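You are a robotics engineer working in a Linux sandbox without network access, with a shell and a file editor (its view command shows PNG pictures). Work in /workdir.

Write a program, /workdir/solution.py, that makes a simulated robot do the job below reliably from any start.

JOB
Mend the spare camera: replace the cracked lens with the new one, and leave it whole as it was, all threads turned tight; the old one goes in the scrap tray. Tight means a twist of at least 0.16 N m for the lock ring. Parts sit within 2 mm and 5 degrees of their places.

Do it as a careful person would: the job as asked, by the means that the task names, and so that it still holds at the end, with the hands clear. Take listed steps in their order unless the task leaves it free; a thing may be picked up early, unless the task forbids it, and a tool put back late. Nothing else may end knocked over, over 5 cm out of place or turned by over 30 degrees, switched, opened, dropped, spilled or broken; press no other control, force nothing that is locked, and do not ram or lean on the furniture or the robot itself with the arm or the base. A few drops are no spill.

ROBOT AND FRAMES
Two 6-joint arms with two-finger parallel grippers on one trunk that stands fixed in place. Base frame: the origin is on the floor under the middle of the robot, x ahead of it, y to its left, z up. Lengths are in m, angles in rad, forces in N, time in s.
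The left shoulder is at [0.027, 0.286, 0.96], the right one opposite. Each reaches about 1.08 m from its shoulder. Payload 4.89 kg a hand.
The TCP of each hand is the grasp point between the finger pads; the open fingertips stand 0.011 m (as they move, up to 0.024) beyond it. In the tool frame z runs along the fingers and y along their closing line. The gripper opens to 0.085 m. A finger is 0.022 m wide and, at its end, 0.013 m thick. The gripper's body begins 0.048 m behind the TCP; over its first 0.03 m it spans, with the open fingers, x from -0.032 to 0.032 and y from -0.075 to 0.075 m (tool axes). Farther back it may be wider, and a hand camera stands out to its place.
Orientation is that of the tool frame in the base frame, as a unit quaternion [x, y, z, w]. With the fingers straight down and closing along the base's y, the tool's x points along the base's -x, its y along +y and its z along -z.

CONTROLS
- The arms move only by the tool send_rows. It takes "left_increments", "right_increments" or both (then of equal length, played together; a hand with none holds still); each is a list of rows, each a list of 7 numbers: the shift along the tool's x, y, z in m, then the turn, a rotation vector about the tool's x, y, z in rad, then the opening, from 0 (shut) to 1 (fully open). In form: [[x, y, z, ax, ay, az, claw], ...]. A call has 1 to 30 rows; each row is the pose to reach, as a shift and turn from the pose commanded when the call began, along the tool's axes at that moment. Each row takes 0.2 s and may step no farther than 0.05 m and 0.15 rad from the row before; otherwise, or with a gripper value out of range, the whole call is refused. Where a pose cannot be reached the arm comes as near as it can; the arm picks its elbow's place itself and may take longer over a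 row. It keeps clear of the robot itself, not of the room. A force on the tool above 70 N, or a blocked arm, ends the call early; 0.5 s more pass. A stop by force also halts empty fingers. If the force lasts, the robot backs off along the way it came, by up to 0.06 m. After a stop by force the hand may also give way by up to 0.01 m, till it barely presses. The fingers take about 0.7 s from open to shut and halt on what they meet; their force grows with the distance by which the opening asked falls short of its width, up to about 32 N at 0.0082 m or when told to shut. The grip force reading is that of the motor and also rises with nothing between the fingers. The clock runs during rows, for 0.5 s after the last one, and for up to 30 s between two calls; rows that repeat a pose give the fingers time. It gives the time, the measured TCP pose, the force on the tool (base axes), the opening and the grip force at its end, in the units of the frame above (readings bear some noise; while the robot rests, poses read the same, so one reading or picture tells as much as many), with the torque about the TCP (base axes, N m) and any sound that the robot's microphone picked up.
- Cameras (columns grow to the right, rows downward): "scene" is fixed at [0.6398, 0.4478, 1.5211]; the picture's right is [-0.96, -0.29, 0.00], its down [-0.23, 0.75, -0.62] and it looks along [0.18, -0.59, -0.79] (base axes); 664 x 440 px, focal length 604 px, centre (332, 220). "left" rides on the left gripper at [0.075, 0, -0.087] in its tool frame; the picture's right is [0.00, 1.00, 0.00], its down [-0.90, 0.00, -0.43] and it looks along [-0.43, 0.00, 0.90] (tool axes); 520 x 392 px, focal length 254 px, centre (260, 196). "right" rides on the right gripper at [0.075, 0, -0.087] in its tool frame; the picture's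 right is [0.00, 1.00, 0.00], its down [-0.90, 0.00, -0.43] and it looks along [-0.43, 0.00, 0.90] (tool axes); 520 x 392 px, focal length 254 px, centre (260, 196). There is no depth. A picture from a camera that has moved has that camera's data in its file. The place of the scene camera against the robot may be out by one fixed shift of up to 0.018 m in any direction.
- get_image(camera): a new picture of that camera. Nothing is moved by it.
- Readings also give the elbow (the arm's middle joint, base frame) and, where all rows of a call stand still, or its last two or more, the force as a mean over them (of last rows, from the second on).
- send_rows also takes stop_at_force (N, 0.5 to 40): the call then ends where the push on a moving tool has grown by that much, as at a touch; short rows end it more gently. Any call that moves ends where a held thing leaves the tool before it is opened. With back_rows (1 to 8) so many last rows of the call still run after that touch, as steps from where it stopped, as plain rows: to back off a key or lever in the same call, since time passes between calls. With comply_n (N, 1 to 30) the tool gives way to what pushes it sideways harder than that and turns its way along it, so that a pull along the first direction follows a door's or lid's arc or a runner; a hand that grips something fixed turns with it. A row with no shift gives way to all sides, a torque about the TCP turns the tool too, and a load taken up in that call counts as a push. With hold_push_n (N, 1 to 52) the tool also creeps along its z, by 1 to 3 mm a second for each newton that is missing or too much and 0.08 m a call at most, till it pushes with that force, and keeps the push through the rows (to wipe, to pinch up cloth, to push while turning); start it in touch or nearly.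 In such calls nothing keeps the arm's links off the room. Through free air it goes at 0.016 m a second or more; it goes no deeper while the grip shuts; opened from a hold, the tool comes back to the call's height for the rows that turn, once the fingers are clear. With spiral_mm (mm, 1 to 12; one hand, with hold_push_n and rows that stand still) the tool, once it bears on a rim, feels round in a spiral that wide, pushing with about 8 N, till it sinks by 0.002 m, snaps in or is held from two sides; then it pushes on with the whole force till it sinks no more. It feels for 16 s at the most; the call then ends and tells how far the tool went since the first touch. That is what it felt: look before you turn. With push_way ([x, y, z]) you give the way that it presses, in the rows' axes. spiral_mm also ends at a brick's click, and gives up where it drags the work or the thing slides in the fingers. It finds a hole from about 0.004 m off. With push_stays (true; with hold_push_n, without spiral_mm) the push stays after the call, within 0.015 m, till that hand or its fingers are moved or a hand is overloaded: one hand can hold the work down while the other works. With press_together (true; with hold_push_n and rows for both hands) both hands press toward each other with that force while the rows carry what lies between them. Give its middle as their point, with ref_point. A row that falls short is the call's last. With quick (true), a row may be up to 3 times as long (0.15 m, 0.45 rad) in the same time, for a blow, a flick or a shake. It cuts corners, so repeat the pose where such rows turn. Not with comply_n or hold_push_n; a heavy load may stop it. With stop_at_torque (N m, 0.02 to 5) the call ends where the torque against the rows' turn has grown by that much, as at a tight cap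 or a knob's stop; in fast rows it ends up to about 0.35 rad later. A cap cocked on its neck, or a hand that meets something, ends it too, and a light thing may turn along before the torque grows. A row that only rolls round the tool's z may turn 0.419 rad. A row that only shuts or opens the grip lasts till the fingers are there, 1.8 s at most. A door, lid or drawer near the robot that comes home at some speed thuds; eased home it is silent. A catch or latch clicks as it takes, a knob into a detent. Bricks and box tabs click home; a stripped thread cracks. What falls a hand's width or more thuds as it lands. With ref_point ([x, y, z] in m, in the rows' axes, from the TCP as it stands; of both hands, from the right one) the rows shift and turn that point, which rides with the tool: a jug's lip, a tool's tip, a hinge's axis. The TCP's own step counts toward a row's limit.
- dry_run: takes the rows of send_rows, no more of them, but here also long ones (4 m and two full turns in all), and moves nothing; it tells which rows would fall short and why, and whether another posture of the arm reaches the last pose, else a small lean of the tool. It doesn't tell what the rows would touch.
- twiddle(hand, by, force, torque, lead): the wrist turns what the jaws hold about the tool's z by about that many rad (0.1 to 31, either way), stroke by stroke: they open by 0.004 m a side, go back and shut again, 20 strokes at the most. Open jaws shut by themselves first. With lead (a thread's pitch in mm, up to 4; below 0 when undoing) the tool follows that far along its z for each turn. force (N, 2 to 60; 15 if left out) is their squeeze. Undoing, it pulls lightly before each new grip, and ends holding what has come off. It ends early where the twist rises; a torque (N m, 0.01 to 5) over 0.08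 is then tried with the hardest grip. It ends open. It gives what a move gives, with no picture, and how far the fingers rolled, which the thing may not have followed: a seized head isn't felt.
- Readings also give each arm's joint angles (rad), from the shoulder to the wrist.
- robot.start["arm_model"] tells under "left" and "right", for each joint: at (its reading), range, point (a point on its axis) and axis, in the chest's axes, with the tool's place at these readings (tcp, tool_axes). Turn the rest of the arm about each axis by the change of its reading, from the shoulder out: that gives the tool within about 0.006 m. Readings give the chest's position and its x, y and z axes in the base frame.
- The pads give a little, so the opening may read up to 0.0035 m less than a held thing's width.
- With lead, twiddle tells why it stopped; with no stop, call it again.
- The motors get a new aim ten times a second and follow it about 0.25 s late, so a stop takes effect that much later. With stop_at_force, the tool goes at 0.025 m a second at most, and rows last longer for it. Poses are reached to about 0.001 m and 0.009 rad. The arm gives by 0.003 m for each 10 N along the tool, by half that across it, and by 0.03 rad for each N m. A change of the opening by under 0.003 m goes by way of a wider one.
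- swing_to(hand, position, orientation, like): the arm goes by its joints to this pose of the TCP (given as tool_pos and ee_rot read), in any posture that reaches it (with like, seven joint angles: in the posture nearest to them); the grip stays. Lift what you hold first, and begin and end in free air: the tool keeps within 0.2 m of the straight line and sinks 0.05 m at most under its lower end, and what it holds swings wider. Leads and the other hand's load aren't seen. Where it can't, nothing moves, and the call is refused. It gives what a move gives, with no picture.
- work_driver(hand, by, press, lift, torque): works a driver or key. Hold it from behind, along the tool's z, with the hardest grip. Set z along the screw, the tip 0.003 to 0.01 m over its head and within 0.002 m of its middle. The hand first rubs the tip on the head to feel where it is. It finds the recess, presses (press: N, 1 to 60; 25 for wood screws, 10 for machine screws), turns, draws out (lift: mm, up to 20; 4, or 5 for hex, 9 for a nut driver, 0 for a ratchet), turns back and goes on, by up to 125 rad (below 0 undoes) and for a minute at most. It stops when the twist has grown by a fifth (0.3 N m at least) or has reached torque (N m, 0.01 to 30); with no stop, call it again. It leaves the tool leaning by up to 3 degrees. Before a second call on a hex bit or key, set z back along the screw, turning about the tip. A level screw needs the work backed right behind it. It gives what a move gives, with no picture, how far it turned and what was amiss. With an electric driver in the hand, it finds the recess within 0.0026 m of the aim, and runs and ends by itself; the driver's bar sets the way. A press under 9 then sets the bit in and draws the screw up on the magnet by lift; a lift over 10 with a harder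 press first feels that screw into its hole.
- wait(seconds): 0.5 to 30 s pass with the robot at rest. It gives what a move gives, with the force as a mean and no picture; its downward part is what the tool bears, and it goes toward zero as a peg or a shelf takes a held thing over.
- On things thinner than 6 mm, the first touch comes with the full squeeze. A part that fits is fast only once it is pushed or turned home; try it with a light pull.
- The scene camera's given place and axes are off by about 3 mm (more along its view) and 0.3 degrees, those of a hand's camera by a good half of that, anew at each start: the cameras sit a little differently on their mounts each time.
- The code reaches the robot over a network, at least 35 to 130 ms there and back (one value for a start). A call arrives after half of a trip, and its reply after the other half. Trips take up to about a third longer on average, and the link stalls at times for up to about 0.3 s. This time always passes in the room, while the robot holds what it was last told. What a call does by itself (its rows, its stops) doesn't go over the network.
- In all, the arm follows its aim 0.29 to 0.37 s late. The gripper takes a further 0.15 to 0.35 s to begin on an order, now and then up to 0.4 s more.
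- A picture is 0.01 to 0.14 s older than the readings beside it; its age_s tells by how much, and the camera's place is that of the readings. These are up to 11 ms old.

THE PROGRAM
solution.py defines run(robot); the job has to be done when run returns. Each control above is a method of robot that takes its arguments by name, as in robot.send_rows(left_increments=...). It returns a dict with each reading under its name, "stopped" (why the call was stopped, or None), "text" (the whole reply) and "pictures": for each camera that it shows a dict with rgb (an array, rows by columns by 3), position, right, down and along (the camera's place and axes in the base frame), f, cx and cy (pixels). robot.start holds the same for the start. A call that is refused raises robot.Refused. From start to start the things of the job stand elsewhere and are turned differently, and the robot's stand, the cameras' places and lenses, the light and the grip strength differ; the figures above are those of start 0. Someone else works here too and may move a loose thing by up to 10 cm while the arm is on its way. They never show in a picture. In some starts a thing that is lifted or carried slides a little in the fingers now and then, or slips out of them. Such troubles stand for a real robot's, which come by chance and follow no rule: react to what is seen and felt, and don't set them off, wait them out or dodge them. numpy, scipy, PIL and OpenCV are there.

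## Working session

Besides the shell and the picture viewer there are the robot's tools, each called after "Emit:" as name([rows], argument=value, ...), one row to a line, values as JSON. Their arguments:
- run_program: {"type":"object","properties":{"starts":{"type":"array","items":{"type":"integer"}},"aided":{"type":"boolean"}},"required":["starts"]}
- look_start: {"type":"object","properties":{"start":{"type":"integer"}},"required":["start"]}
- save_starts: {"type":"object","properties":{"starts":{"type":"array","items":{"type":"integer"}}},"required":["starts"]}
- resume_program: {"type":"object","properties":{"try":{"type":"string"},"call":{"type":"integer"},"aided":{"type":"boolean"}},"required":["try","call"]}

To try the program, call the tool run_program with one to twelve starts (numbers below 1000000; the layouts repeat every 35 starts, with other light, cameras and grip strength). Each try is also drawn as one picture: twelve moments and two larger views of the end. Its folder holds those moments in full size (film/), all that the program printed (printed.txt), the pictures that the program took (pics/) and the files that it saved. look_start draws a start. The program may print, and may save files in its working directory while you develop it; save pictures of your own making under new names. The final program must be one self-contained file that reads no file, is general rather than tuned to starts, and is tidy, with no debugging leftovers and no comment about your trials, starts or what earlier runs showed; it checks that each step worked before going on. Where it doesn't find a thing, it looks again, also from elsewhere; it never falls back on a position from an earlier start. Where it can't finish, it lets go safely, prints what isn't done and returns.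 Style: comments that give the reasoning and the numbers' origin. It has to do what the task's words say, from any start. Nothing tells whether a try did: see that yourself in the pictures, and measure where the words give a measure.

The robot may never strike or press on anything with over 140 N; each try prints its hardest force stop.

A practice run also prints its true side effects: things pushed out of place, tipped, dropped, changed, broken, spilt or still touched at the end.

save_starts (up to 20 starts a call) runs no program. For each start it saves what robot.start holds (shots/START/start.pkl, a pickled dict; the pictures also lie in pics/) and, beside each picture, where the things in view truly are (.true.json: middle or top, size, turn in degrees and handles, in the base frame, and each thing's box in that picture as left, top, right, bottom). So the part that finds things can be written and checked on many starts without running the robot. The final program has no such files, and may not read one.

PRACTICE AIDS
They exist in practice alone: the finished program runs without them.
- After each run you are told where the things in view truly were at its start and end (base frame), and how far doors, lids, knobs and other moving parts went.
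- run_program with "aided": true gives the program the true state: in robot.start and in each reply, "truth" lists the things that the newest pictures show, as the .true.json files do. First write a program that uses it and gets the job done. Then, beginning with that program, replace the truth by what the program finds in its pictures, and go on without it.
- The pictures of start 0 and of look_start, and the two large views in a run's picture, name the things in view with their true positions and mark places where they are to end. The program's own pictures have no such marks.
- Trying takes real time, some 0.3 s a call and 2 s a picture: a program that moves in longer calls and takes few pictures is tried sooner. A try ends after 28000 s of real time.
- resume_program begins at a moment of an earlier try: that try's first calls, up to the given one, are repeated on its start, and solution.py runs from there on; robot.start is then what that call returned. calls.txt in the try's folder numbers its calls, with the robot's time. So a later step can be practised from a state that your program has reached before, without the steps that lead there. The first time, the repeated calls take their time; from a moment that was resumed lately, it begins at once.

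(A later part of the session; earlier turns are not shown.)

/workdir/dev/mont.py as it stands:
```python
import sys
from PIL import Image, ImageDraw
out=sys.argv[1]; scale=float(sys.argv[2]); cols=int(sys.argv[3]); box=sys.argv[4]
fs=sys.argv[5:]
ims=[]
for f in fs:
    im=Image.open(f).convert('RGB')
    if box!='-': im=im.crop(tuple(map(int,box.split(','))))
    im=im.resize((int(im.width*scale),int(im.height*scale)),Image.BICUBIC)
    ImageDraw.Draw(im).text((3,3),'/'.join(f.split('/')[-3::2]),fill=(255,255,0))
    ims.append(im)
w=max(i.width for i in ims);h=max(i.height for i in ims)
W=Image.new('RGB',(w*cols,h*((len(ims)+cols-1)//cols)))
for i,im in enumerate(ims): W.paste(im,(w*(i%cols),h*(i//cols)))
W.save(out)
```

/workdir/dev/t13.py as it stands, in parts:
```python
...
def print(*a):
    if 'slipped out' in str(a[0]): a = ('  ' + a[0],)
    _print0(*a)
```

```bash
cd /workdir && awk '/^DROP/{n++} n>=2' runs/024_start58/log.txt | grep -v 'pic r $' | grep -E "^[^#]|TOUCH|pic|reach|w2[0-9]\.|w3[0-9]\." | cut -c1-150 | head -90
```

```text
DROP cracked lens from [4.0, 23.0, 110.0] to ([51.0, 113.0, 14.0], 90)
  The cracked lens slipped out of the fingers.
#156 pic r C[0.931,-0.027,0.764] t90 y81.0 T[0.912,0.039,0.761] t0 y-87.0
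  poses cracked lens [([0.9585, -0.2219, 0.7497], 0.96)]
  poses cracked lens [([0.9583, -0.2215, 0.7497], 0.91)]
  poses cracked lens [([0.9586, -0.2218, 0.7497], 0.93)]
  poses cracked lens [([0.9583, -0.2218, 0.7497], 0.97)]
#178 pic s 
  poses cracked lens [([0.9584, -0.222, 0.7497], 0.97)]
  fallen cracked lens [[0.9324, -0.0292, 0.7497]]
#188 se r t394 932.2,-29.5,779.3 F0,0,2 w30.3  
#189 se r t396 932.0,-29.2,860.1 F0,-0,-1 w30.3  
#190 se r t398 911.8,37.6,860.1 F-1,1,-1 w30.3  
#191 se r t399 912.1,37.3,839.9 F0,-0,-0 w30.3  
DROP cracked lens from [33.0, 178.0, 91.0] to ([106.0, 157.0, 14.0], 91)
  The cracked lens slipped out of the fingers.
#198 pic r C[0.986,0.017,0.764] t91 y-106.0 T[0.878,0.087,0.761] t0 y-85.0
  poses cracked lens [([0.9584, -0.2219, 0.7497], 0.95)]
  poses cracked lens [([0.9582, -0.2217, 0.7497], 0.98)]
  poses cracked lens [([0.9584, -0.2217, 0.7497], 0.97)]
  poses cracked lens [([0.9586, -0.2217, 0.7497], 0.97)]
#220 pic s 
  poses cracked lens [([0.9585, -0.2215, 0.7497], 0.93)]
  fallen cracked lens []
  fallen cracked lens []
  fallen cracked lens []
  fallen cracked lens [[0.881, -0.1062, 0.7807]]
  poses cracked lens [([0.9582, -0.2217, 0.7497], 0.95)]
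  poses cracked lens [([0.9583, -0.2218, 0.7497], 0.95)]
  poses cracked lens [([0.9585, -0.2219, 0.7497], 0.99)]
  poses cracked lens [([0.9583, -0.2218, 0.7497], 0.97)]
#262 pic s 
  poses cracked lens [([0.9587, -0.222, 0.7497], 0.95)]
  fallen cracked lens []
  fallen cracked lens []
  fallen cracked lens []
  fallen cracked lens [[0.8807, -0.1055, 0.7807]]
  poses cracked lens [([0.9583, -0.2218, 0.7497], 0.94)]
  poses cracked lens [([0.9584, -0.2218, 0.7497], 0.97)]
  poses cracked lens [([0.9584, -0.2218, 0.7497], 0.97)]
  poses cracked lens [([0.9585, -0.2217, 0.7497], 0.99)]
#304 pic s 
  poses cracked lens [([0.9584, -0.2217, 0.7497], 0.92)]
  fallen cracked lens []
  fallen cracked lens []
  fallen cracked lens []
  fallen cracked lens [[0.8781, -0.1054, 0.7807]]
#319 se r t589 877.5,-105.6,814.4 F-0,-0,1 w57.7 sf3.0 row 12: TOUCH
  poses cracked lens [([0.9583, -0.2218, 0.7497], 0.93)]
  poses cracked lens [([0.9585, -0.2218, 0.7497], 0.96)]
  poses cracked lens [([0.9586, -0.2217, 0.7497], 0.96)]
  poses cracked lens [([0.9582, -0.2219, 0.7497], 0.96)]
#347 pic s 
  poses cracked lens [([0.9584, -0.2218, 0.7497], 0.97)]
  fallen cracked lens []
  fallen cracked lens []
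  fallen cracked lens []
  fallen cracked lens [[0.881, -0.1064, 0.7807]]
#362 se r t656 880.8,-106.3,814.1 F-0,1,1 w58.0 sf3.0 row 12: TOUCH
  poses cracked lens [([0.9583, -0.2216, 0.7497], 0.96)]
  poses cracked lens [([0.9583, -0.2217, 0.7497], 0.95)]
  poses cracked lens [([0.9584, -0.2217, 0.7497], 0.96)]
  poses cracked lens [([0.9583, -0.2218, 0.7497], 0.95)]
#390 pic s 
  poses cracked lens [([0.9583, -0.2217, 0.7497], 0.97)]
  fallen cracked lens []
  fallen cracked lens []
  fallen cracked lens []
  fallen cracked lens [[0.8816, -0.1083, 0.7807]]
  poses cracked lens [([0.9585, -0.2216, 0.7497], 0.92)]
  poses cracked lens [([0.9583, -0.2217, 0.7497], 0.95)]
  poses cracked lens [([0.9583, -0.2219, 0.7497], 0.98)]
  poses cracked lens [([0.9583, -0.2219, 0.7497], 0.99)]
#432 pic s 
  poses cracked lens [([0.9586, -0.2218, 0.7497], 0.97)]
  fallen cracked lens []
  fallen cracked lens []
  fallen cracked lens []
  fallen cracked lens [[0.8807, -0.1056, 0.7807]]
#447 se r t780 881.5,-106.5,814.2 F0,1,0 w58.3 sf3.0 row 12: TOUCH
  on camera cracked lens [-0.1  0.1  1.9] 0.048 0.19
  on camera cracked lens [-0.1  0.   6.3] 0.127 0.18
Done: take out the cracked lens
  poses new lens [([0.9582, -0.2217, 0.7497], 0.95)]
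#467 se r t813 958.8,-222.8,776.8 F1,1,0 w28.2  
#468 se r t815 959.2,-222.8,859.2 F0,1,-0 w27.5  
#469 se r t818 790.2,-248.3,859.5 F0,-1,-1 w27.5  
#470 se r t821 789.9,-248.2,799.3 F0,0,-1 w27.5 sf6.0 
#471 se r t824 790.9,-248.7,776.8 F0,0,1 w27.5 sf3.0 row 14: TOUCH
#472 se r t826 790.8,-248.6,776.9 F0,0,-0 w37.5  
```

```bash
cd /workdir && sed -n '/^#188 /,/^#200 /p' runs/024_start58/log.txt | cut -c1-170; python3 - <<'E'
import glob,re
d='runs/024_start58'
print([p.split('/')[-1] for p in sorted(glob.glob(d+'/pics/*.png'))][60:100])
E
grep -n "" runs/024_start58/calls.txt | sed -n '225,245p' | cut -c1-120
```

```text
#188 se r t394 932.2,-29.5,779.3 F0,0,2 w30.3  
#189 se r t396 932.0,-29.2,860.1 F0,-0,-1 w30.3  
#190 se r t398 911.8,37.6,860.1 F-1,1,-1 w30.3  
#191 se r t399 912.1,37.3,839.9 F0,-0,-0 w30.3  
#192 se r t401 912.1,37.5,840.3 F-0,0,0 w85.5  
#193 se r t402 912.1,37.4,859.2 F0,-0,-0 w85.5  
#194 se r t404 912.1,37.4,859.4 F0,1,-1 w0.0  
#195 wa r t408 912.1,37.4,859.4 F1,-0,-0 w0.0 seconds3 
DROP cracked lens from [33.0, 178.0, 91.0] to ([106.0, 157.0, 14.0], 91)
  The cracked lens slipped out of the fingers.
#196 wa r t411 912.1,37.4,859.3 F1,-1,-1 w0.0 seconds3 
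#197 se r t413 897.4,32.5,910.9 F0,0,-0 w85.2  
#198 pic r C[0.986,0.017,0.764] t91 y-106.0 T[0.878,0.087,0.761] t0 y-85.0
#199 se r t414 896.1,32.3,911.1 F0,0,1 w85.2  
#200 pic r 
['182_right.png', '184_right.png', '186_right.png', '188_right.png', '190_right.png', '192_right.png', '195_right.png', '197_right.png', '199_right.png', '201_right.png', '203_right.png', '205_scene.png', '207_right.png', '209_right.png', '211_right.png', '224_scene.png', '225_right.png', '228_right.png', '230_right.png', '232_right.png', '234_right.png', '236_right.png', '238_right.png', '240_right.png', '242_right.png', '245_right.png', '247_right.png', '249_right.png', '251_scene.png', '253_right.png', '255_right.png', '257_right.png', '259_right.png', '261_right.png', '263_right.png', '272_right.png', '274_right.png', '276_right.png', '278_right.png', '280_right.png']
225:225 440.3 s send_rows
226:226 440.4 s get_image
227:227 444.8 s send_rows
228:228 444.8 s get_image
229:229 447.1 s send_rows
230:230 447.2 s get_image
231:231 449.3 s send_rows
232:232 449.4 s get_image
233:233 452.0 s send_rows
234:234 452.1 s get_image
235:235 455.5 s send_rows
236:236 455.6 s get_image
237:237 457.8 s send_rows
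238:238 457.9 s get_image
239:239 460.8 s send_rows
240:240 462.2 s send_rows
241:241 465.4 s send_rows
242:242 467.3 s send_rows
243:243 469.2 s send_rows
244:244 471.1 s send_rows
245:245 473.9 s send_rows
```

```bash
cd /workdir && P=runs/024_start58/pics; python3 dev/mont.py dev/m.png 1 3 - $P/211_right.png $P/228_right.png $P/255_right.png $P/257_right.png $P/259_right.png $P/261_right.png
```

```text
(no output)
```

View /workdir/dev/m.png

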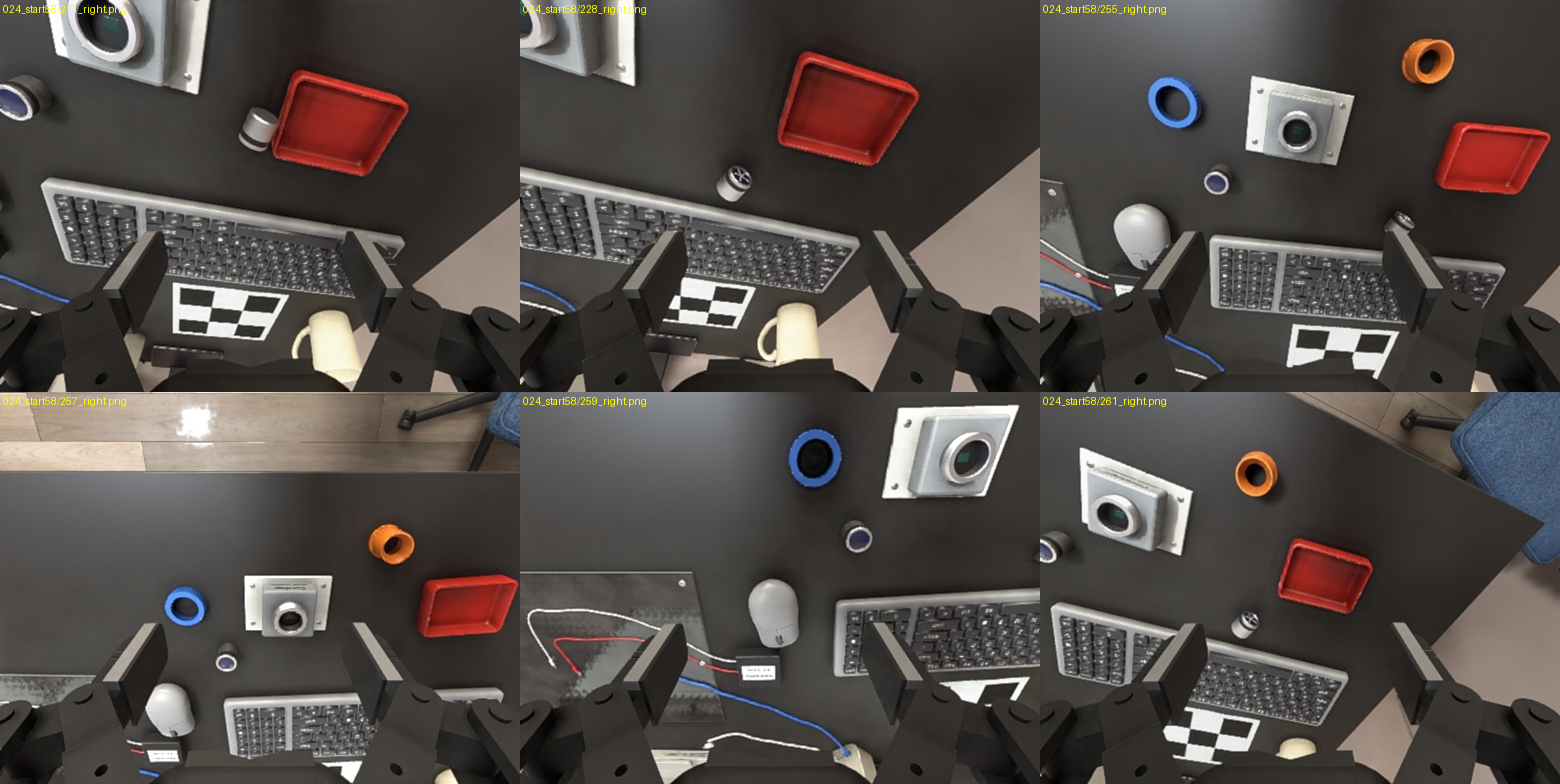

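```bash
cd /workdir && ls dev runs | head -80 && wc -l dev/p*.py && cat dev/mk.sh && cat dev/p1_vision.py
```

```text
dev:
base.py
cases.py
fit0.py
held_stats.py
hue.py
hue2.py
m.png
mk.sh
mont.py
old
p1_vision.py
p2_arm.py
p3_job.py
p9_log.py
pert.py
rad.py
rad2.py
rad3.py
shots.py
show.sh
sum.sh
t1.py
t10.py
t11.py
t12.py
t13.py
t2.py
t3.py
t4.py
t5.py
t6.py
t7.py
t8.py
t9.py
vt1.py
x.py

runs:
003_start0
004_start4
005_start4
006_start4
007_start0
008_start4
009_start4
010_start4
011_start4
012_start0
013_start0
014_start1
014_start12
014_start13
014_start2
014_start21
014_start22
014_start23
014_start27
014_start30
014_start4
014_start7
014_start9
015_start10
015_start11
015_start14
015_start15
015_start16
015_start17
015_start18
015_start19
015_start3
015_start5
015_start6
015_start8
016_start0
016_start6
017_start10
017_start13
017_start30
017_start6
  586 dev/p1_vision.py
  200 dev/p2_arm.py
  716 dev/p3_job.py
   41 dev/p9_log.py
   34 dev/pert.py
 1577 total
cd /workdir
if [ "$1" = final ]; then cat dev/p1_vision.py dev/p2_arm.py dev/p3_job.py | grep -v '# DEV$' > solution.py
else cat dev/p1_vision.py dev/p2_arm.py dev/p3_job.py dev/p9_log.py $1 > solution.py; fi
python3 -m py_compile solution.py
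"""Replace the cracked lens of the spare camera.

The camera is bolted to the desk, looking up. Its lens stands loose in the bore
of a threaded neck; the orange hood sits over the lens; the blue lock ring
passes over the hood and clamps the hood's flange to the neck. So: unscrew the
ring, set ring and hood aside, put the old lens in the tray, then seat the new
lens, the hood and the ring, and turn the ring tight.

All places come from pictures. Lengths are in m, angles in rad, forces in N.
"""
from dataclasses import dataclass, replace
from itertools import islice

import cv2
import numpy as np
from scipy.ndimage import map_coordinates
from scipy.optimize import least_squares
from scipy.spatial.transform import Rotation

UP = np.array([0.0, 0.0, 1.0])


# --------------------------------------------------------------------------
# The parts
# --------------------------------------------------------------------------

@dataclass(frozen=True)
class Part:
    """A round part. Its place is its foot, the middle of its underside.

    Sizes are the parts' own, as measured in close pictures. The circles
    (radius, height over the foot) are the edges that bound its coloured area.
    """
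    name: str
    colour: str
    height: float
    width: float    # across the place where the fingers hold it
    outer: tuple    # circles of its outline
    inner: tuple    # circles of the hole seen through it
    grip: float     # TCP over the foot when held
    entry: float    # foot over the desk where it first meets the camera
    seat: float     # foot over the desk where it comes to rest on the camera

    @property
    def diagonal(self):
        return np.hypot(self.width, self.height)

    def upturned(self):
        outer, inner = (tuple((radius, self.height - height) for radius, height in circles)
                        for circles in (self.outer, self.inner))
        return replace(self, outer=outer, inner=inner)


# The fingertips reach 0.021 past the TCP at the ring's width and 0.024 at the
# lens's. The grips keep them 3 mm above the desk (ring), the flange (hood) or
# the neck (lens), and otherwise cover as much of the part as they can.
RING = Part("lock ring", "blue", 0.015, 0.0495,
            ((0.0243, 0.015), (0.0243, 0.0)), ((0.0177, 0.015), (0.0177, 0.0077), (0.0207, 0.0)),
            grip=0.0235, entry=0.073, seat=0.0457)
HOOD = Part("lens hood", "orange", 0.028, 0.035,
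            ((0.0175, 0.028), (0.0198, 0.0)), ((0.0155, 0.028), (0.0105, 0.0172)),
            grip=0.030, entry=0.061, seat=0.045)
# Only the lens's chrome rim stands out from the dark desk.
OLD_LENS, NEW_LENS = (
    Part(name, "chrome", 0.028, 0.028,
         ((0.0137, 0.028), (0.0137, 0.0265)), ((0.0111, 0.028),),
         grip=0.0385, entry=0.045, seat=0.033)
    for name in ("cracked lens", "new lens"))

RING_HOME = 0.0412      # the ring's foot over the desk when it is screwed down
RING_LIP = 0.0077       # the underside of the ring's inner lip, over its foot
THREAD_PITCH = 1.5      # mm a turn
BODY_TOP = 0.031        # the camera's housing, round the neck
TRAY_SIZE = (0.100, 0.075)
TRAY_RIM, TRAY_FLOOR = 0.022, 0.004

# On the whole camera the ring hides the hood's flange and the hood the ring's hole.
MOUNTED_HOOD = replace(HOOD, outer=((0.0175, 0.028), (0.0175, 0.0112)))
MOUNTED_RING = replace(RING, inner=(), seat=RING_HOME)
# Between the fingers the chrome mirrors the dark pads, and the rim looks narrower.
HELD_LENS = replace(NEW_LENS, outer=((0.0134, 0.028), (0.0134, 0.0265)), inner=((0.011, 0.028),))

# Hue range (degrees) and least saturation of the three plastics, wide enough
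# for the cameras' colour casts. The lens's navy glass lies above 232 degrees.
COLOURS = {"orange": (12, 42, 0.5), "blue": (205, 232, 0.36), "red": (-15, 10, 0.42)}
# Where the light overexposes one channel, they pale toward yellow, cyan and pink.
PALED = {"orange": (12, 58, 0.36), "blue": (178, 232, 0.17), "red": (-15, 10, 0.32)}


# --------------------------------------------------------------------------
# Pictures
# --------------------------------------------------------------------------

def unit(vector):
    return vector / np.linalg.norm(vector, axis=-1, keepdims=True)


def apart(first, second):
    """The level distance between points."""
    return np.linalg.norm((first - second)[..., :2], axis=-1)


def heading(yaw):
    return np.array([np.cos(yaw), np.sin(yaw), 0.0])


def square(size):
    return np.ones((size, size), np.uint8)


def sample(image, pixels):
    return map_coordinates(image, [pixels[..., 1], pixels[..., 0]], order=1, mode="nearest")


class View:
    """A picture with its camera. `mount` is the camera's shift and turn
    against its given place, in its own axes; rows from `clear_rows` on may
    show the fingers."""

    def __init__(self, picture, mount=np.zeros(6), clear_rows=None):
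        self.rgb = np.asarray(picture["rgb"], np.float32)
        self.hsv = cv2.cvtColor(self.rgb / 255, cv2.COLOR_RGB2HSV)
        self.given_place = np.array(picture["position"], float)
        self.given_axes = np.array([picture[k] for k in ("right", "down", "along")], float)
        self.focal = picture["f"]
        self.centre = np.array([picture["cx"], picture["cy"]]) - 0.5
        self.size = np.array(self.rgb.shape[1::-1])
        self.clear_rows = clear_rows or self.size[1]
        self.set_mount(mount)

    def set_mount(self, mount):
        self.place = self.given_place + mount[:3] @ self.given_axes
        self.axes = Rotation.from_rotvec(mount[3:]).as_matrix().T @ self.given_axes

    def project(self, points):
        local = (points - self.place) @ self.axes.T
        return self.focal * local[..., :2] / np.maximum(local[..., 2:], 1e-3) + self.centre

    def ray(self, pixels):
        flat = (np.asarray(pixels, float) - self.centre) / self.focal
        return unit(flat @ self.axes[:2] + self.axes[2])

    def on_plane(self, pixels, z):
        ray = self.ray(pixels)
        return self.place + ray * (z - self.place[2]) / np.minimum(ray[..., 2:], -1e-3)

    def shows(self, pixels, margin=0):
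        return np.all((pixels >= margin) & (pixels <= self.size - 1 - margin), axis=-1)

    def mask(self, *colours):
        hue, saturation, value = np.moveaxis(self.hsv, 2, 0)
        hue = (hue + 60) % 360 - 60
        mask = np.zeros(hue.shape, bool)
        for colour in colours:
            for (low, high, least), darkest in ((COLOURS[colour], 0.12), (PALED[colour], 0.93)):
                mask |= (hue >= low) & (hue <= high) & (saturation > least) & (value > darkest)
        return mask.astype(np.uint8)

    def contrast(self, colour):
        """A picture that is high on the part and mixes linearly across its edge."""
        if colour == "chrome":
            return self.rgb.mean(axis=2)
        warmth = self.rgb[..., 0] - self.rgb[..., 2]
        return warmth if colour == "orange" else -warmth

    def blobs(self, colour, least=20):
        """The pixels of each patch of that colour, the largest first."""
        mask = cv2.morphologyEx(self.mask(colour), cv2.MORPH_CLOSE, square(3))
        count, labels, stats, _ = cv2.connectedComponentsWithStats(mask)
        large = [i for i in range(1, count) if stats[i, cv2.CC_STAT_AREA] >= least]
        large.sort(key=lambda i: -stats[i, cv2.CC_STAT_AREA])
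        return [np.argwhere(labels == i)[:, ::-1].astype(np.float32) for i in large[:12]]

    def from_above(self, image, grid):
        """The image laid over a grid of points, and which of them it shows."""
        pixels = self.project(grid).astype(np.float32)
        seen = self.shows(pixels, 2) & (pixels[..., 1] < self.clear_rows)
        return cv2.remap(image, pixels[..., 0], pixels[..., 1], cv2.INTER_LINEAR,
                         borderMode=cv2.BORDER_REPLICATE), seen


def level_grid(middle, z, reach, cell):
    steps = np.arange(-reach, reach + cell / 2, cell)
    x, y = np.meshgrid(middle[0] + steps, middle[1] + steps, indexing="ij")
    return np.dstack([x, y, np.full_like(x, z)])


# --------------------------------------------------------------------------
# Fitting a round part to its edges
# --------------------------------------------------------------------------

ANGLES = np.linspace(0, 2 * np.pi, 72, endpoint=False)
CIRCLE = np.column_stack([np.cos(ANGLES), np.sin(ANGLES), np.zeros(len(ANGLES))])


@dataclass
class Pose:
    foot: np.ndarray
    axis: np.ndarray
    quality: float = 0.0    # share of the outline that lies on a matching edge

    def place(self, points):
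        """Points given about the part's foot and axis, in the base frame."""
        side = unit(np.cross(self.axis, np.eye(3)[np.argmin(np.abs(self.axis))]))
        return self.foot + points @ np.array([side, np.cross(self.axis, side), self.axis])

    def moved(self, shift, turn=np.zeros(3)):
        return Pose(self.foot + shift, Rotation.from_rotvec(turn).apply(self.axis))

    @property
    def tilt(self):
        return np.arccos(np.clip(self.axis[2], -1, 1))


def outline(view, part, pose):
    """The points of the part's circles that bound it in this view (base frame),
    and their normals in the picture, pointing off the part."""
    circles = [(radius, height, side) for side, group in ((1, part.outer), (-1, part.inner))
               for radius, height in group]
    points = np.array([pose.place(CIRCLE * r + UP * h) for r, h, _ in circles])
    pixels = view.project(points)
    along = np.roll(pixels, -1, axis=1) - np.roll(pixels, 1, axis=1)
    normals = unit(along[..., ::-1] * [1, -1] + 1e-9)
    bounds = np.zeros(points.shape[:2], bool)
    hull = cv2.convexHull(pixels[:len(part.outer)].reshape(-1, 2).astype(np.float32),
                          returnPoints=False)
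    bounds.ravel()[hull.ravel()] = True
    for i, (_, _, side) in enumerate(circles):
        normals[i] *= side * np.sign(np.sum(normals[i] * (pixels[i] - pixels[i].mean(axis=0))))
        if side < 0:
            # The hole's border is where the sight line passes through all inner circles.
            bounds[i] = True
            rays = points[i] - view.place
            for radius, height in part.inner:
                middle = pose.foot + pose.axis * height
                depth = ((middle - view.place) @ pose.axis) / (rays @ pose.axis + 1e-12)
                off_axis = np.linalg.norm(view.place + rays * depth[:, None] - middle, axis=1)
                bounds[i] &= off_axis < radius + 1e-6
    return points[bounds], normals[bounds]


def find_edges(view, part, pose, reach):
    """Where the picture shows the part's edge within `reach` pixels of its
    outline: model points, edge pixels, normals, and the outline's point count."""
    points, normals = outline(view, part, pose)
    pixels = view.project(points)
    steps = np.arange(-reach - 1, reach + 1.01, 0.25)
    profiles = sample(view.contrast(part.colour),
                      pixels[:, None] + steps[:, None] * normals[:, None])
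    drop = profiles[:, :-8] - profiles[:, 8:]       # over two pixels
    peak = drop.argmax(axis=1)
    index = np.arange(drop.shape[1])
    weight = np.clip(drop - 0.6 * drop.max(axis=1, keepdims=True), 0, None)
    weight *= np.abs(index - peak[:, None]) <= 6
    edges = pixels + normals * (weight @ steps[4:-4] / (weight.sum(axis=1) + 1e-9))[:, None]
    # A step of 12 grey levels is well above the cameras' grain.
    good = (drop.max(axis=1) > 12) & (peak > 0) & (peak < index[-1]) & view.shows(edges, 2)
    if part.colour != "chrome":
        mask = view.mask(part.colour).astype(np.float32)
        good &= sample(mask, edges - 2 * normals) > 0.5
    return points[good], edges[good], normals[good], len(points)


def misfit(view, points, edges, normals):
    return np.sum((view.project(points) - edges) * normals, axis=1)


def best_shift(view, part, pose, shifts):
    """The pose moved by the one of these shifts that lays its outline best on edges."""
    points, normals = outline(view, part, pose)
    pixels = view.project(points + shifts[:, None])
    image = view.contrast(part.colour)
    drop = sample(image, pixels - 1.5 * normals) - sample(image, pixels + 1.5 * normals)
    return pose.moved(shifts[np.clip(drop, -20, 40).sum(axis=1).argmax()])


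def shifts_in_plane(first, second, reach, step=0.001):
    steps = np.arange(-reach, reach + step / 2, step)
    return (steps[:, None, None] * first + steps[:, None] * second).reshape(-1, 3)


def fit(view, part, guess, slack, frame=np.eye(3)):
    """The part's pose near a guess. `slack` is how far the guess may be out:
    three shifts and two tilts, along and about the rows of `frame`."""
    slack = np.asarray(slack, float)

    def pose_at(values):
        change = values * slack
        return guess.moved(change[:3] @ frame, change[3:] @ frame[:2])

    values = np.zeros(5)
    for reach in (4, 2.5, 1.5):
        start = pose_at(values)
        points, edges, normals, total = find_edges(view, part, start, reach)
        if len(points) < 15:
            return Pose(guess.foot, guess.axis)

        def errors(trial, start=start, points=points, edges=edges, normals=normals):
            pose = pose_at(trial)
            turn = Rotation.from_rotvec(np.cross(start.axis, pose.axis))
            moved = pose.foot + turn.apply(points - start.foot)
            # Neighbouring edge points err together, so the guess counts for more
            # than their 0.3 pixel scatter alone would suggest.
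            return np.concatenate([misfit(view, moved, edges, normals), 0.6 * trial])

        result = least_squares(errors, values, loss="soft_l1", f_scale=0.5, max_nfev=15)
        values = result.x
    pose = pose_at(values)
    pose.quality = np.sum(np.abs(result.fun[:-5]) < 1.0) / total
    return pose


def fit_standing(view, part, foot, reach, play):
    """The pose of a part that stands within `reach` of `foot`. `play` is the
    doubt about its height; what is not flat on its support may tilt as well."""
    guess = best_shift(view, part, Pose(foot, UP), shifts_in_plane(*np.eye(3)[:2], reach))
    tilt = min(10 * play, 0.04)
    return fit(view, part, guess, (0.005, 0.005, play, tilt, tilt))


def calibrate(views, base):
    """The spare camera's base (its axis at desk height) and the hand camera's
    mounting error together, from views of the whole camera from several sides.

    A shift of the hand camera turns with the hand and the true place does not,
    which tells the two apart. The mount is good to about 2 mm and 3 mrad.
    """
    slack = np.array([0.01] * 3 + [0.002] * 3 + [0.003] * 3)
    values = np.zeros(9)
    for reach in (8, 5, 2.5, 1.5):
        start = values * slack
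        found = []
        for view in views:
            view.set_mount(start[3:])
            for part in (MOUNTED_HOOD, MOUNTED_RING):
                pose = Pose(base + start[:3] + UP * part.seat, UP)
                found.append((view, *find_edges(view, part, pose, reach)))

        def errors(trial, start=start, found=found):
            change = trial * slack
            for view in views:
                view.set_mount(change[3:])
            return np.concatenate(
                [misfit(view, points + change[:3] - start[:3], edges, normals)
                 for view, points, edges, normals, _ in found] + [trial])

        result = least_squares(errors, values, loss="soft_l1", f_scale=0.5, max_nfev=25)
        values = result.x
    quality = np.sum(np.abs(result.fun[:-9]) < 1.0) / sum(item[-1] for item in found)
    return base + values[:3] * slack[:3], values[3:] * slack[3:], quality


# --------------------------------------------------------------------------
# Finding things
# --------------------------------------------------------------------------

def sight_camera(view):
    """The ray to the spare camera's ring and hood, and their distance as told
    by their size, or None: an orange patch with a blue one of like size round it."""
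    best, best_area = None, 0
    rings = view.blobs("blue", 15)
    for hood in view.blobs("orange", 25):
        middle, radius = cv2.minEnclosingCircle(hood)
        for ring in rings:
            ring_middle, ring_radius = cv2.minEnclosingCircle(ring)
            near = np.linalg.norm(np.subtract(middle, ring_middle)) < 1.4 * ring_radius
            both = np.vstack([hood, ring])
            if (near and 0.5 < radius / ring_radius < 1.3 and len(hood) > 1.3 * radius ** 2
                    and view.shows(both, 2).all() and len(both) > best_area):
                best, best_area = both, len(both)
    if best is None:
        return None
    rays = view.ray(best)
    ray = unit(rays.mean(axis=0))
    level = np.cross(ray, UP)
    level = unit(level) if np.linalg.norm(level) > 0.05 else view.axes[0]
    return ray, RING.width / (np.ptp(rays @ level) + 0.5 / view.focal)


def rough_base(views):
    """The spare camera's base from whichever views show it, or None. A ray is
    good to about 1 % of the distance, a distance from size to about 8 %."""
    weights, pull = np.zeros((3, 3)), np.zeros(3)
    for view in views:
        sighting = sight_camera(view)
        if sighting:
            ray, distance = sighting
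            along = np.outer(ray, ray)
            weight = ((np.eye(3) - along) / 0.01 ** 2 + along / 0.08 ** 2) / distance ** 2
            weights += weight
            pull += weight @ (view.place + ray * distance)
    if not weights.any():
        return None
    return np.linalg.solve(weights, pull) - UP * (RING_HOME + RING.height)


def coloured_spots(view, part, z):
    """Feet of the patches of the part's colour and size, if they stand at height z."""
    spots = []
    for blob in view.blobs(part.colour, 60):
        points = view.on_plane(blob, z + part.height / 2)[:, :2].astype(np.float32)
        middle, radius = cv2.minEnclosingCircle(points)
        if 0.6 < 2 * radius / part.width < 1.9:
            spots.append(np.array([*middle, z]))
    return spots


def lens_spots(view, near, z, reach):
    """Feet of what may be a lens standing at height z: seen from straight above,
    a rim of its size that is brighter than both the glass and the surroundings."""
    grid = level_grid(near, z + NEW_LENS.height, reach + 0.02, 0.001)
    grey, seen = view.from_above(view.contrast("chrome"), grid)

    def at(radius, angle):
        shift = np.float32([[1, 0, radius * np.cos(angle)], [0, 1, radius * np.sin(angle)]])
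        return cv2.warpAffine(grey, shift, grey.shape[::-1], borderMode=cv2.BORDER_REPLICATE)

    score = np.zeros_like(grey)
    for angle in ANGLES[::4]:
        rim = at(12.5, angle)       # mm, as the grid's cells
        beside = np.maximum(at(8, angle), at(17, angle))
        score += np.clip((rim - beside) / (rim + 20), -0.15, 0.3) / (0.3 * len(ANGLES[::4]))
    score = cv2.GaussianBlur(score, (0, 0), 1.0) * seen
    spots = []
    for _ in range(20):
        i, j = np.unravel_index(score.argmax(), score.shape)
        if score[i, j] < 0.3:
            break
        rim = view.project(grid[i, j] + 0.0125 * CIRCLE)
        glass = view.project(grid[i, j] + np.vstack([0.004 * CIRCLE, 0.008 * CIRCLE]))
        blueness = view.contrast("blue") / (view.rgb[..., 2] + 20)
        navy = np.percentile(sample(blueness, glass), 75) - np.median(sample(blueness, rim))
        # A grey rim round a bluer glass: this rules out keys, screws and the plastics.
        if np.median(sample(view.hsv[..., 1], rim)) < 0.45 and navy > 0.08:
            spots.append(grid[i, j] - UP * NEW_LENS.height)
        cv2.circle(score, (int(j), int(i)), 20, 0, -1)
    return spots


def shows_glass(view, pose):
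    """A lens's glass is under half as bright as its rim; its underside is plain metal."""
    glass, rim = (sample(view.contrast("chrome"), view.project(pose.place(CIRCLE * radius + UP * NEW_LENS.height)))
                  for radius in (0.009, 0.0125))
    return np.median(glass) < 0.7 * np.median(rim)


def is_cracked(view, pose):
    """Cracks are thin bright lines from the glass's middle outward; a lamp's
    glint is one spot. So count the peaks along two circles on the glass."""
    counts = []
    for radius in (0.005, 0.0075):
        pixels = view.project(pose.place(CIRCLE * radius + UP * (NEW_LENS.height - 0.0005)))
        grey = sample(view.contrast("chrome"), pixels)
        bright = grey - np.maximum(np.roll(grey, 4), np.roll(grey, -4)) > 15
        counts.append(np.sum(bright & ~np.roll(bright, 1)))
    return min(counts) >= 3


def fallen_pixels(view, earlier, part, z):
    """The pixel at the middle of each patch that may be the part, however it lies
    about height z. A lens has no colour to go by, but it is brighter than what an
    `earlier` view from the same place shows there."""
    grid = level_grid(view.on_plane(view.centre, z), z, 0.40, 0.002)
    if part.colour == "chrome":
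        now, seen = view.from_above(view.contrast("chrome"), grid)
        then, _ = earlier.from_above(earlier.contrast("chrome"), grid)
        plastic = view.from_above(view.mask(*COLOURS), grid)[0]
        plastic |= earlier.from_above(earlier.mask("orange", "blue"), grid)[0]
        # The views agree to a cell or two; 25 grey levels are more than a shadow makes.
        mask = np.uint8(now - cv2.dilate(then, square(3)) > 25) * (1 - cv2.dilate(plastic, square(3)))
    else:
        mask, seen = view.from_above(view.mask(part.colour), grid)
    mask = cv2.morphologyEx(cv2.morphologyEx(mask, cv2.MORPH_OPEN, square(2)), cv2.MORPH_CLOSE, square(5))
    count, labels = cv2.connectedComponents(mask)
    pixels = []
    for label in range(1, count):
        patch = labels == label
        points = grid[patch][:, :2].astype(np.float32)
        middle, radius = cv2.minEnclosingCircle(points)
        # A patch that touches the picture's border may be any size.
        if (0.5 < 2 * radius / part.diagonal < 1.4 and len(points) > 45
                and seen[cv2.dilate(np.uint8(patch), square(3)) > 0].all()):
            pixels.append(view.project(np.array([*middle, z])))
    return pixels


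def resting_pose(view, part, near):
    """From straight above bare desk: the point under the part's middle, and where
    its top points if it lies on its side. None for what does not apply."""
    grid = level_grid(near, near[2] + 0.02, 0.06, 0.001)
    image, seen = view.from_above(view.contrast(part.colour), grid)
    image = cv2.morphologyEx(image, cv2.MORPH_TOPHAT, square(55)) * seen    # less the desk's glare
    # Closing bridges the lens's black band.
    bright = cv2.morphologyEx(np.uint8(image > 0.35 * np.percentile(image, 98)), cv2.MORPH_CLOSE, square(9))
    _, labels = cv2.connectedComponents(bright)
    close = (bright > 0) & (apart(grid, near) < 0.03)
    if close.sum() < 100:
        return None, None
    patch = labels == np.bincount(labels[close]).argmax()
    points = np.float32((grid[patch] - near)[:, :2] * 1000)     # mm
    middle, sides, degrees = cv2.minAreaRect(points)
    middle = near + np.append(middle, 0) / 1000
    # A disc fills 79 % of its box, a cylinder on its side 90 % or more.
    if cv2.contourArea(cv2.convexHull(points)) < 0.855 * np.prod(sides):
        return middle, None
    ways = np.array([heading(np.radians(degrees + 90 * i)) for i in range(4)])
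    along = ways[:, :2] @ points.T
    if part.colour == "chrome":
        # The band lies from 3.5 to 8.5 mm under the top, between rim and barrel.
        slices = np.abs(along.max(axis=1)[:, None] - along - np.array([2, 6, 12])[:, None, None]) < 1.5
        rim, band, barrel = slices @ image[patch] / (slices.sum(axis=2) + 1e-9)
        return middle, ways[np.argmax(np.minimum(rim, barrel) / (band + 1))]
    # The hood is widest at its foot. The ring's two faces look alike from here.
    widths = [np.ptp(along[i - 1][along[i] < along[i].min() + 5]) for i in range(4)]
    return middle, ways[np.argmax(widths)]


@dataclass
class Tray:
    middle: np.ndarray      # at desk height
    bearing: float          # of its long side

    def contains(self, points, margin=0.0):
        local = Rotation.from_euler("z", -self.bearing).apply(np.reshape(points - self.middle, (-1, 3)))
        inside = np.all(np.abs(local[:, :2]) < np.array(TRAY_SIZE) / 2 - margin, axis=1)
        return inside.reshape(np.shape(points)[:-1])

    def holds_lens(self, view):
        """However it lies, a lens hides over 600 mm2 of the red; half of that counts."""
        grid = level_grid(self.middle, self.middle[2] + 0.8 * TRAY_RIM, 0.065, 0.001)
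        plastic, seen = view.from_above(view.mask(*COLOURS), grid)
        hidden = (seen & (plastic == 0) & self.contains(grid, 0.007)).astype(np.uint8)
        return cv2.morphologyEx(hidden, cv2.MORPH_OPEN, square(7)).sum() > 300


def sight_tray(view, desk):
    """The scrap tray, a red rectangle of its size, or None."""
    for blob in view.blobs("red", 150):
        # Seen at a slant, the walls widen its outline evenly about half their height.
        points = view.on_plane(blob, desk + 0.6 * TRAY_RIM)[:, :2].astype(np.float32)
        ray = view.ray(blob.mean(axis=0))
        widening = TRAY_RIM * np.linalg.norm(ray[:2]) / max(-ray[2], 0.2)
        corners = cv2.boxPoints(cv2.minAreaRect(points))
        sides = sorted((corners[1] - corners[0], corners[2] - corners[1]),
                       key=lambda side: -np.linalg.norm(side))
        error = np.linalg.norm(sides, axis=1) - TRAY_SIZE
        if np.all((error > -0.012) & (error < 0.014 + widening)):
            return Tray(np.append(corners.mean(axis=0), desk), np.arctan2(sides[0][1], sides[0][0]))
    return None


class DeskMap:
    """How far each point of the desk is from anything that is not bare desk.

    Bare desk is smooth and colourless, though glare and shadow change its
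    brightness, and it is one stretch, which ends at the desk's edge.
    """
    CELL = 0.002

    def __init__(self, views, middle, reach, ignore=None):
        self.grid = level_grid(middle, middle[2], reach, self.CELL)
        bare = np.zeros(self.grid.shape[:2], bool)
        for view in views:
            smooth = cv2.GaussianBlur(view.rgb, (0, 0), 1.2)
            grey = np.log(smooth.mean(axis=2) + 25)
            slope = np.hypot(cv2.Sobel(grey, cv2.CV_32F, 1, 0), cv2.Sobel(grey, cv2.CV_32F, 0, 1)) / 8
            tint = (smooth.max(axis=2) - smooth.min(axis=2)) / (smooth.max(axis=2) + 25)
            busy = ((slope > 0.022) | (tint > 0.3)).astype(np.uint8)
            if ignore is not None:
                hull = cv2.convexHull(view.project(ignore).astype(np.int32))
                cv2.fillConvexPoly(busy, hull, 0)
                cv2.polylines(busy, [hull], True, 0, 9)
            busy, seen = view.from_above(busy.astype(np.float32), self.grid)
            count, labels = cv2.connectedComponents((seen & (busy < 0.3)).astype(np.uint8),
                                                    connectivity=4)
            # The desk is the largest smooth stretch close to the middle.
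            close = np.linalg.norm(self.grid - middle, axis=2) < 0.11
            areas = np.bincount(labels[close], minlength=count)[1:]
            if areas.any():
                bare |= labels == 1 + areas.argmax()
        bare[[0, -1], :] = bare[:, [0, -1]] = False
        self.room = cv2.distanceTransform(bare.astype(np.uint8), cv2.DIST_L2, 5) * self.CELL

    def room_at(self, points):
        cells = (points[..., :2] - self.grid[0, 0, :2]) / self.CELL
        return sample(self.room, cells[..., ::-1])
```

```bash
cd /workdir && cat dev/p2_arm.py
```

```text
# --------------------------------------------------------------------------
# Moving an arm
# --------------------------------------------------------------------------

class Unfinished(Exception):
    """The job cannot go on; the text says why."""


class Dropped(Exception):
    """The part is no longer between the fingers."""


FULL_OPENING = 0.085
# Shift per 0.2 s row. The arm's error grows with its speed: about 2 mm after
# FAST rows, 0.5 mm after SLOW ones.
FAST, CARRY, BRISK, SLOW = 0.04, 0.02, 0.005, 0.002
TURN_STEP = 0.13            # the limit is 0.15 rad a row
TOUCH = 3.0                 # N; the force readings scatter by 0.5
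# From the robot's arm model: upper arm plus forearm, the wrist's sideways and
# forward offsets, and the wrist's centre to the TCP.
ARM_LENGTH, WRIST_SIDEWAYS, WRIST_FORWARD, HAND_LENGTH = 0.817, 0.127, 0.100, 0.242
HAND_CAMERA = np.array([0.075, 0.0, -0.087])
FINGER_ROW = 228            # open fingers show below this row of a hand picture
VANTAGE_ROW = 125           # what lies 0.17 rad off the tool's axis shows in this row


def tool_turn(yaw, lean):
    """Fingers down, then leaned away from the hand camera about their closing
    line, then turned about the vertical. Flat pads hold an upright cylinder at
    any such lean, and a lean outward lengthens the reach."""
    return Rotation.from_euler("ZY", [yaw, np.pi - lean])


class Arm:
    """One arm. Rows count from the commanded pose, so that pose is tracked here."""

    def __init__(self, robot, hand):
        self.robot, self.hand = robot, hand
        self.side = 1 if hand == "left" else -1
        self.shoulder = (np.array(robot.start["arm_model"][hand]["point"][0])
                         + robot.start["chest position"])
        self.mount = np.zeros(6)
        self.held, self.least_width = None, 0.0
        self.standing_by = False
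        self.reply = robot.start
        self.opening = min(self.read("width"), FULL_OPENING)
        self.take_measured_pose()

    def read(self, name):
        return self.reply[f"{self.hand}_{name}"]

    @property
    def tcp(self):
        return np.array(self.read("tool_pos"))

    @property
    def turn(self):
        return Rotation.from_quat(self.read("ee_rot"))

    @property
    def pose(self):
        """The commanded x, y, z, yaw and lean."""
        return np.array([*self.aim, self.yaw, self.lean])

    def note_command(self, pose):
        self.aim, (self.yaw, self.lean) = pose[:3], pose[3:]
        self.aim_turn = tool_turn(self.yaw, self.lean)

    def take_measured_pose(self):
        self.aim, self.aim_turn, self.readings = self.tcp, self.turn, 1
        _, closing, fingers = self.turn.as_matrix().T
        yaw = np.arctan2(-closing[0], closing[1])
        # The joints tell which way round the wrist is wound.
        joints = self.read("joint angles")
        wound = self.side * (joints[-1] - joints[0])
        self.yaw = yaw + 2 * np.pi * np.round((wound - yaw) / (2 * np.pi))
        self.lean = np.arctan2(fingers[:2] @ heading(yaw)[:2], -fingers[2])

    def bearing(self, point):
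        """The direction of the arm's plane when its wrist is over that point."""
        dx, dy = (point - self.shoulder)[:2]
        return np.arctan2(dy, dx) + self.side * np.arcsin(min(1, WRIST_SIDEWAYS / np.hypot(dx, dy)))

    def spare_reach(self, tcp, yaw=0.0, lean=0.0):
        """How far the arm is from being stretched straight at this pose."""
        fingers = np.sin(lean) * heading(yaw) - np.cos(lean) * UP
        wrist = tcp - HAND_LENGTH * fingers
        outward = heading(self.bearing(wrist))
        offset = wrist - self.shoulder
        link = unit(np.array([-fingers[2], fingers @ outward]))
        return ARM_LENGTH - np.linalg.norm([offset @ outward, offset[2]] - WRIST_FORWARD * link)

    def send(self, poses, **options):
        back = self.aim_turn.inv()
        rows = [[*back.apply(pose[:3] - self.aim), *(back * tool_turn(*pose[3:])).as_rotvec(),
                 self.opening / FULL_OPENING] for pose in poses]
        if "hold_push_n" in options:
            options["push_way"] = back.apply(-UP).tolist()
        self.reply = self.robot.send_rows(**{f"{self.hand}_increments": np.array(rows).tolist()},
                                          **options)
        stopped = self.reply["stopped"] or ""
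        way = poses[-1] - self.pose
        if "row's line" in stopped and np.linalg.norm(way[:3]) > 0.001:
            self.note_command(self.pose + way * ((self.tcp - self.aim) @ way[:3]) / (way[:3] @ way[:3]))
        elif stopped or np.linalg.norm((self.tcp - poses[-1][:3])[:2]) > 0.006:
            self.take_measured_pose()
        else:
            self.note_command(poses[-1])
        if self.held and (self.read("width") < self.least_width or "left the tool" in stopped):
            self.held = None
            self.take_measured_pose()
            raise Dropped
        return not stopped

    def go(self, tcp, yaw=None, lean=None, step=FAST, guard=None, rest=0):
        """Move in a straight line. With `guard` (N) stop at a touch; `rest` rows
        let the arm come to rest for a picture. True if it got there."""
        begin = self.pose
        end = np.array([*tcp, self.yaw if yaw is None else yaw, self.lean if lean is None else lean])
        count = int(np.ceil(max(np.linalg.norm((end - begin)[:3]) / step,
                                np.linalg.norm((end - begin)[3:]) / TURN_STEP, 1)))
        path = [*np.linspace(begin, end, count + 1)[1:]] + [end] * rest
        # At most 20 rows a call, so that no row turns by more than half a circle.
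        for first in range(0, len(path), 20):
            poses = path[first:first + 20]
            if not self.send(poses, **({"stop_at_force": guard} if guard else {})):
                return False
            if np.linalg.norm(self.tcp - poses[-1][:3]) > 0.006:
                self.take_measured_pose()
                return False
        if step <= BRISK:
            # After slow rows the readings scatter round the true commanded pose.
            # Their running mean works off the error that stops leave in the tracked one.
            self.readings = min(self.readings + 1, 8)
            self.aim = self.aim + (self.tcp - self.aim) / self.readings
        return True

    def go_to_height(self, z, **options):
        return self.go([*self.aim[:2], z], **options)

    def set_fingers(self, opening):
        self.opening = min(opening, FULL_OPENING)
        self.send([self.pose] * 2)

    def hold(self, part, width):
        """The opening may read 3.5 mm under a held thing's width; 6 mm under, it is gone."""
        self.held, self.opening, self.least_width = part, 0.0, width - 0.006

    def grasp(self, part, any_way=False):
        """Shut the fingers, and open them again unless what they hold is as wide as the part."""
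        opening = self.opening
        self.set_fingers(0.0)
        least, most = part.width, part.width
        if any_way:
            least, most = min(part.width, part.height), part.diagonal
        if least - 0.004 < self.read("width") < most + 0.004:
            self.hold(part, least)
        else:
            self.set_fingers(opening)
        return self.held is not None

    def release(self, gap=0.007):
        self.held = None
        self.set_fingers(self.read("width") + 2 * gap)

    def feel_in(self):
        """Press straight down and circle till the held part finds its fit."""
        self.send([self.pose] * 3, hold_push_n=8, spiral_mm=3)
        self.take_measured_pose()

    def slide(self, tcp, lean):
        """Move sideways while bearing down lightly; the height follows what is below."""
        end = np.array([*tcp, self.yaw, lean])
        self.send(np.linspace(self.pose, end, 9)[1:], hold_push_n=TOUCH)
        self.aim = np.append(self.aim[:2], self.tcp[2])

    def twiddle(self, by, torque):
        """Turn the ring, following its thread. How far it went, and why it stopped."""
        self.reply = self.robot.twiddle(hand=self.hand, by=by, force=30, torque=torque,
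                                        lead=float(np.sign(by) * THREAD_PITCH))
        self.take_measured_pose()
        self.opening = min(self.read("width"), FULL_OPENING)
        return abs(float(self.reply.get("fingers rolled", 0))), self.reply["stopped"] or ""

    def look(self):
        picture = self.robot.get_image(camera=self.hand)["pictures"][self.hand]
        return View(picture, self.mount, FINGER_ROW)

    def vantage(self, point, distance):
        """A pose (tcp, yaw, lean) whose picture shows the point from that far,
        well above the fingers."""
        sight = np.array([-np.sin(0.17), 0.0, np.cos(0.17)])
        for lean in np.arange(0, 1.0, 0.05):
            yaw = self.bearing(point) if lean else 0.0
            tcp = point - tool_turn(yaw, lean).apply(HAND_CAMERA + distance * sight)
            if self.spare_reach(tcp, yaw, lean) > 0.012:
                break
        return tcp, yaw, lean
```

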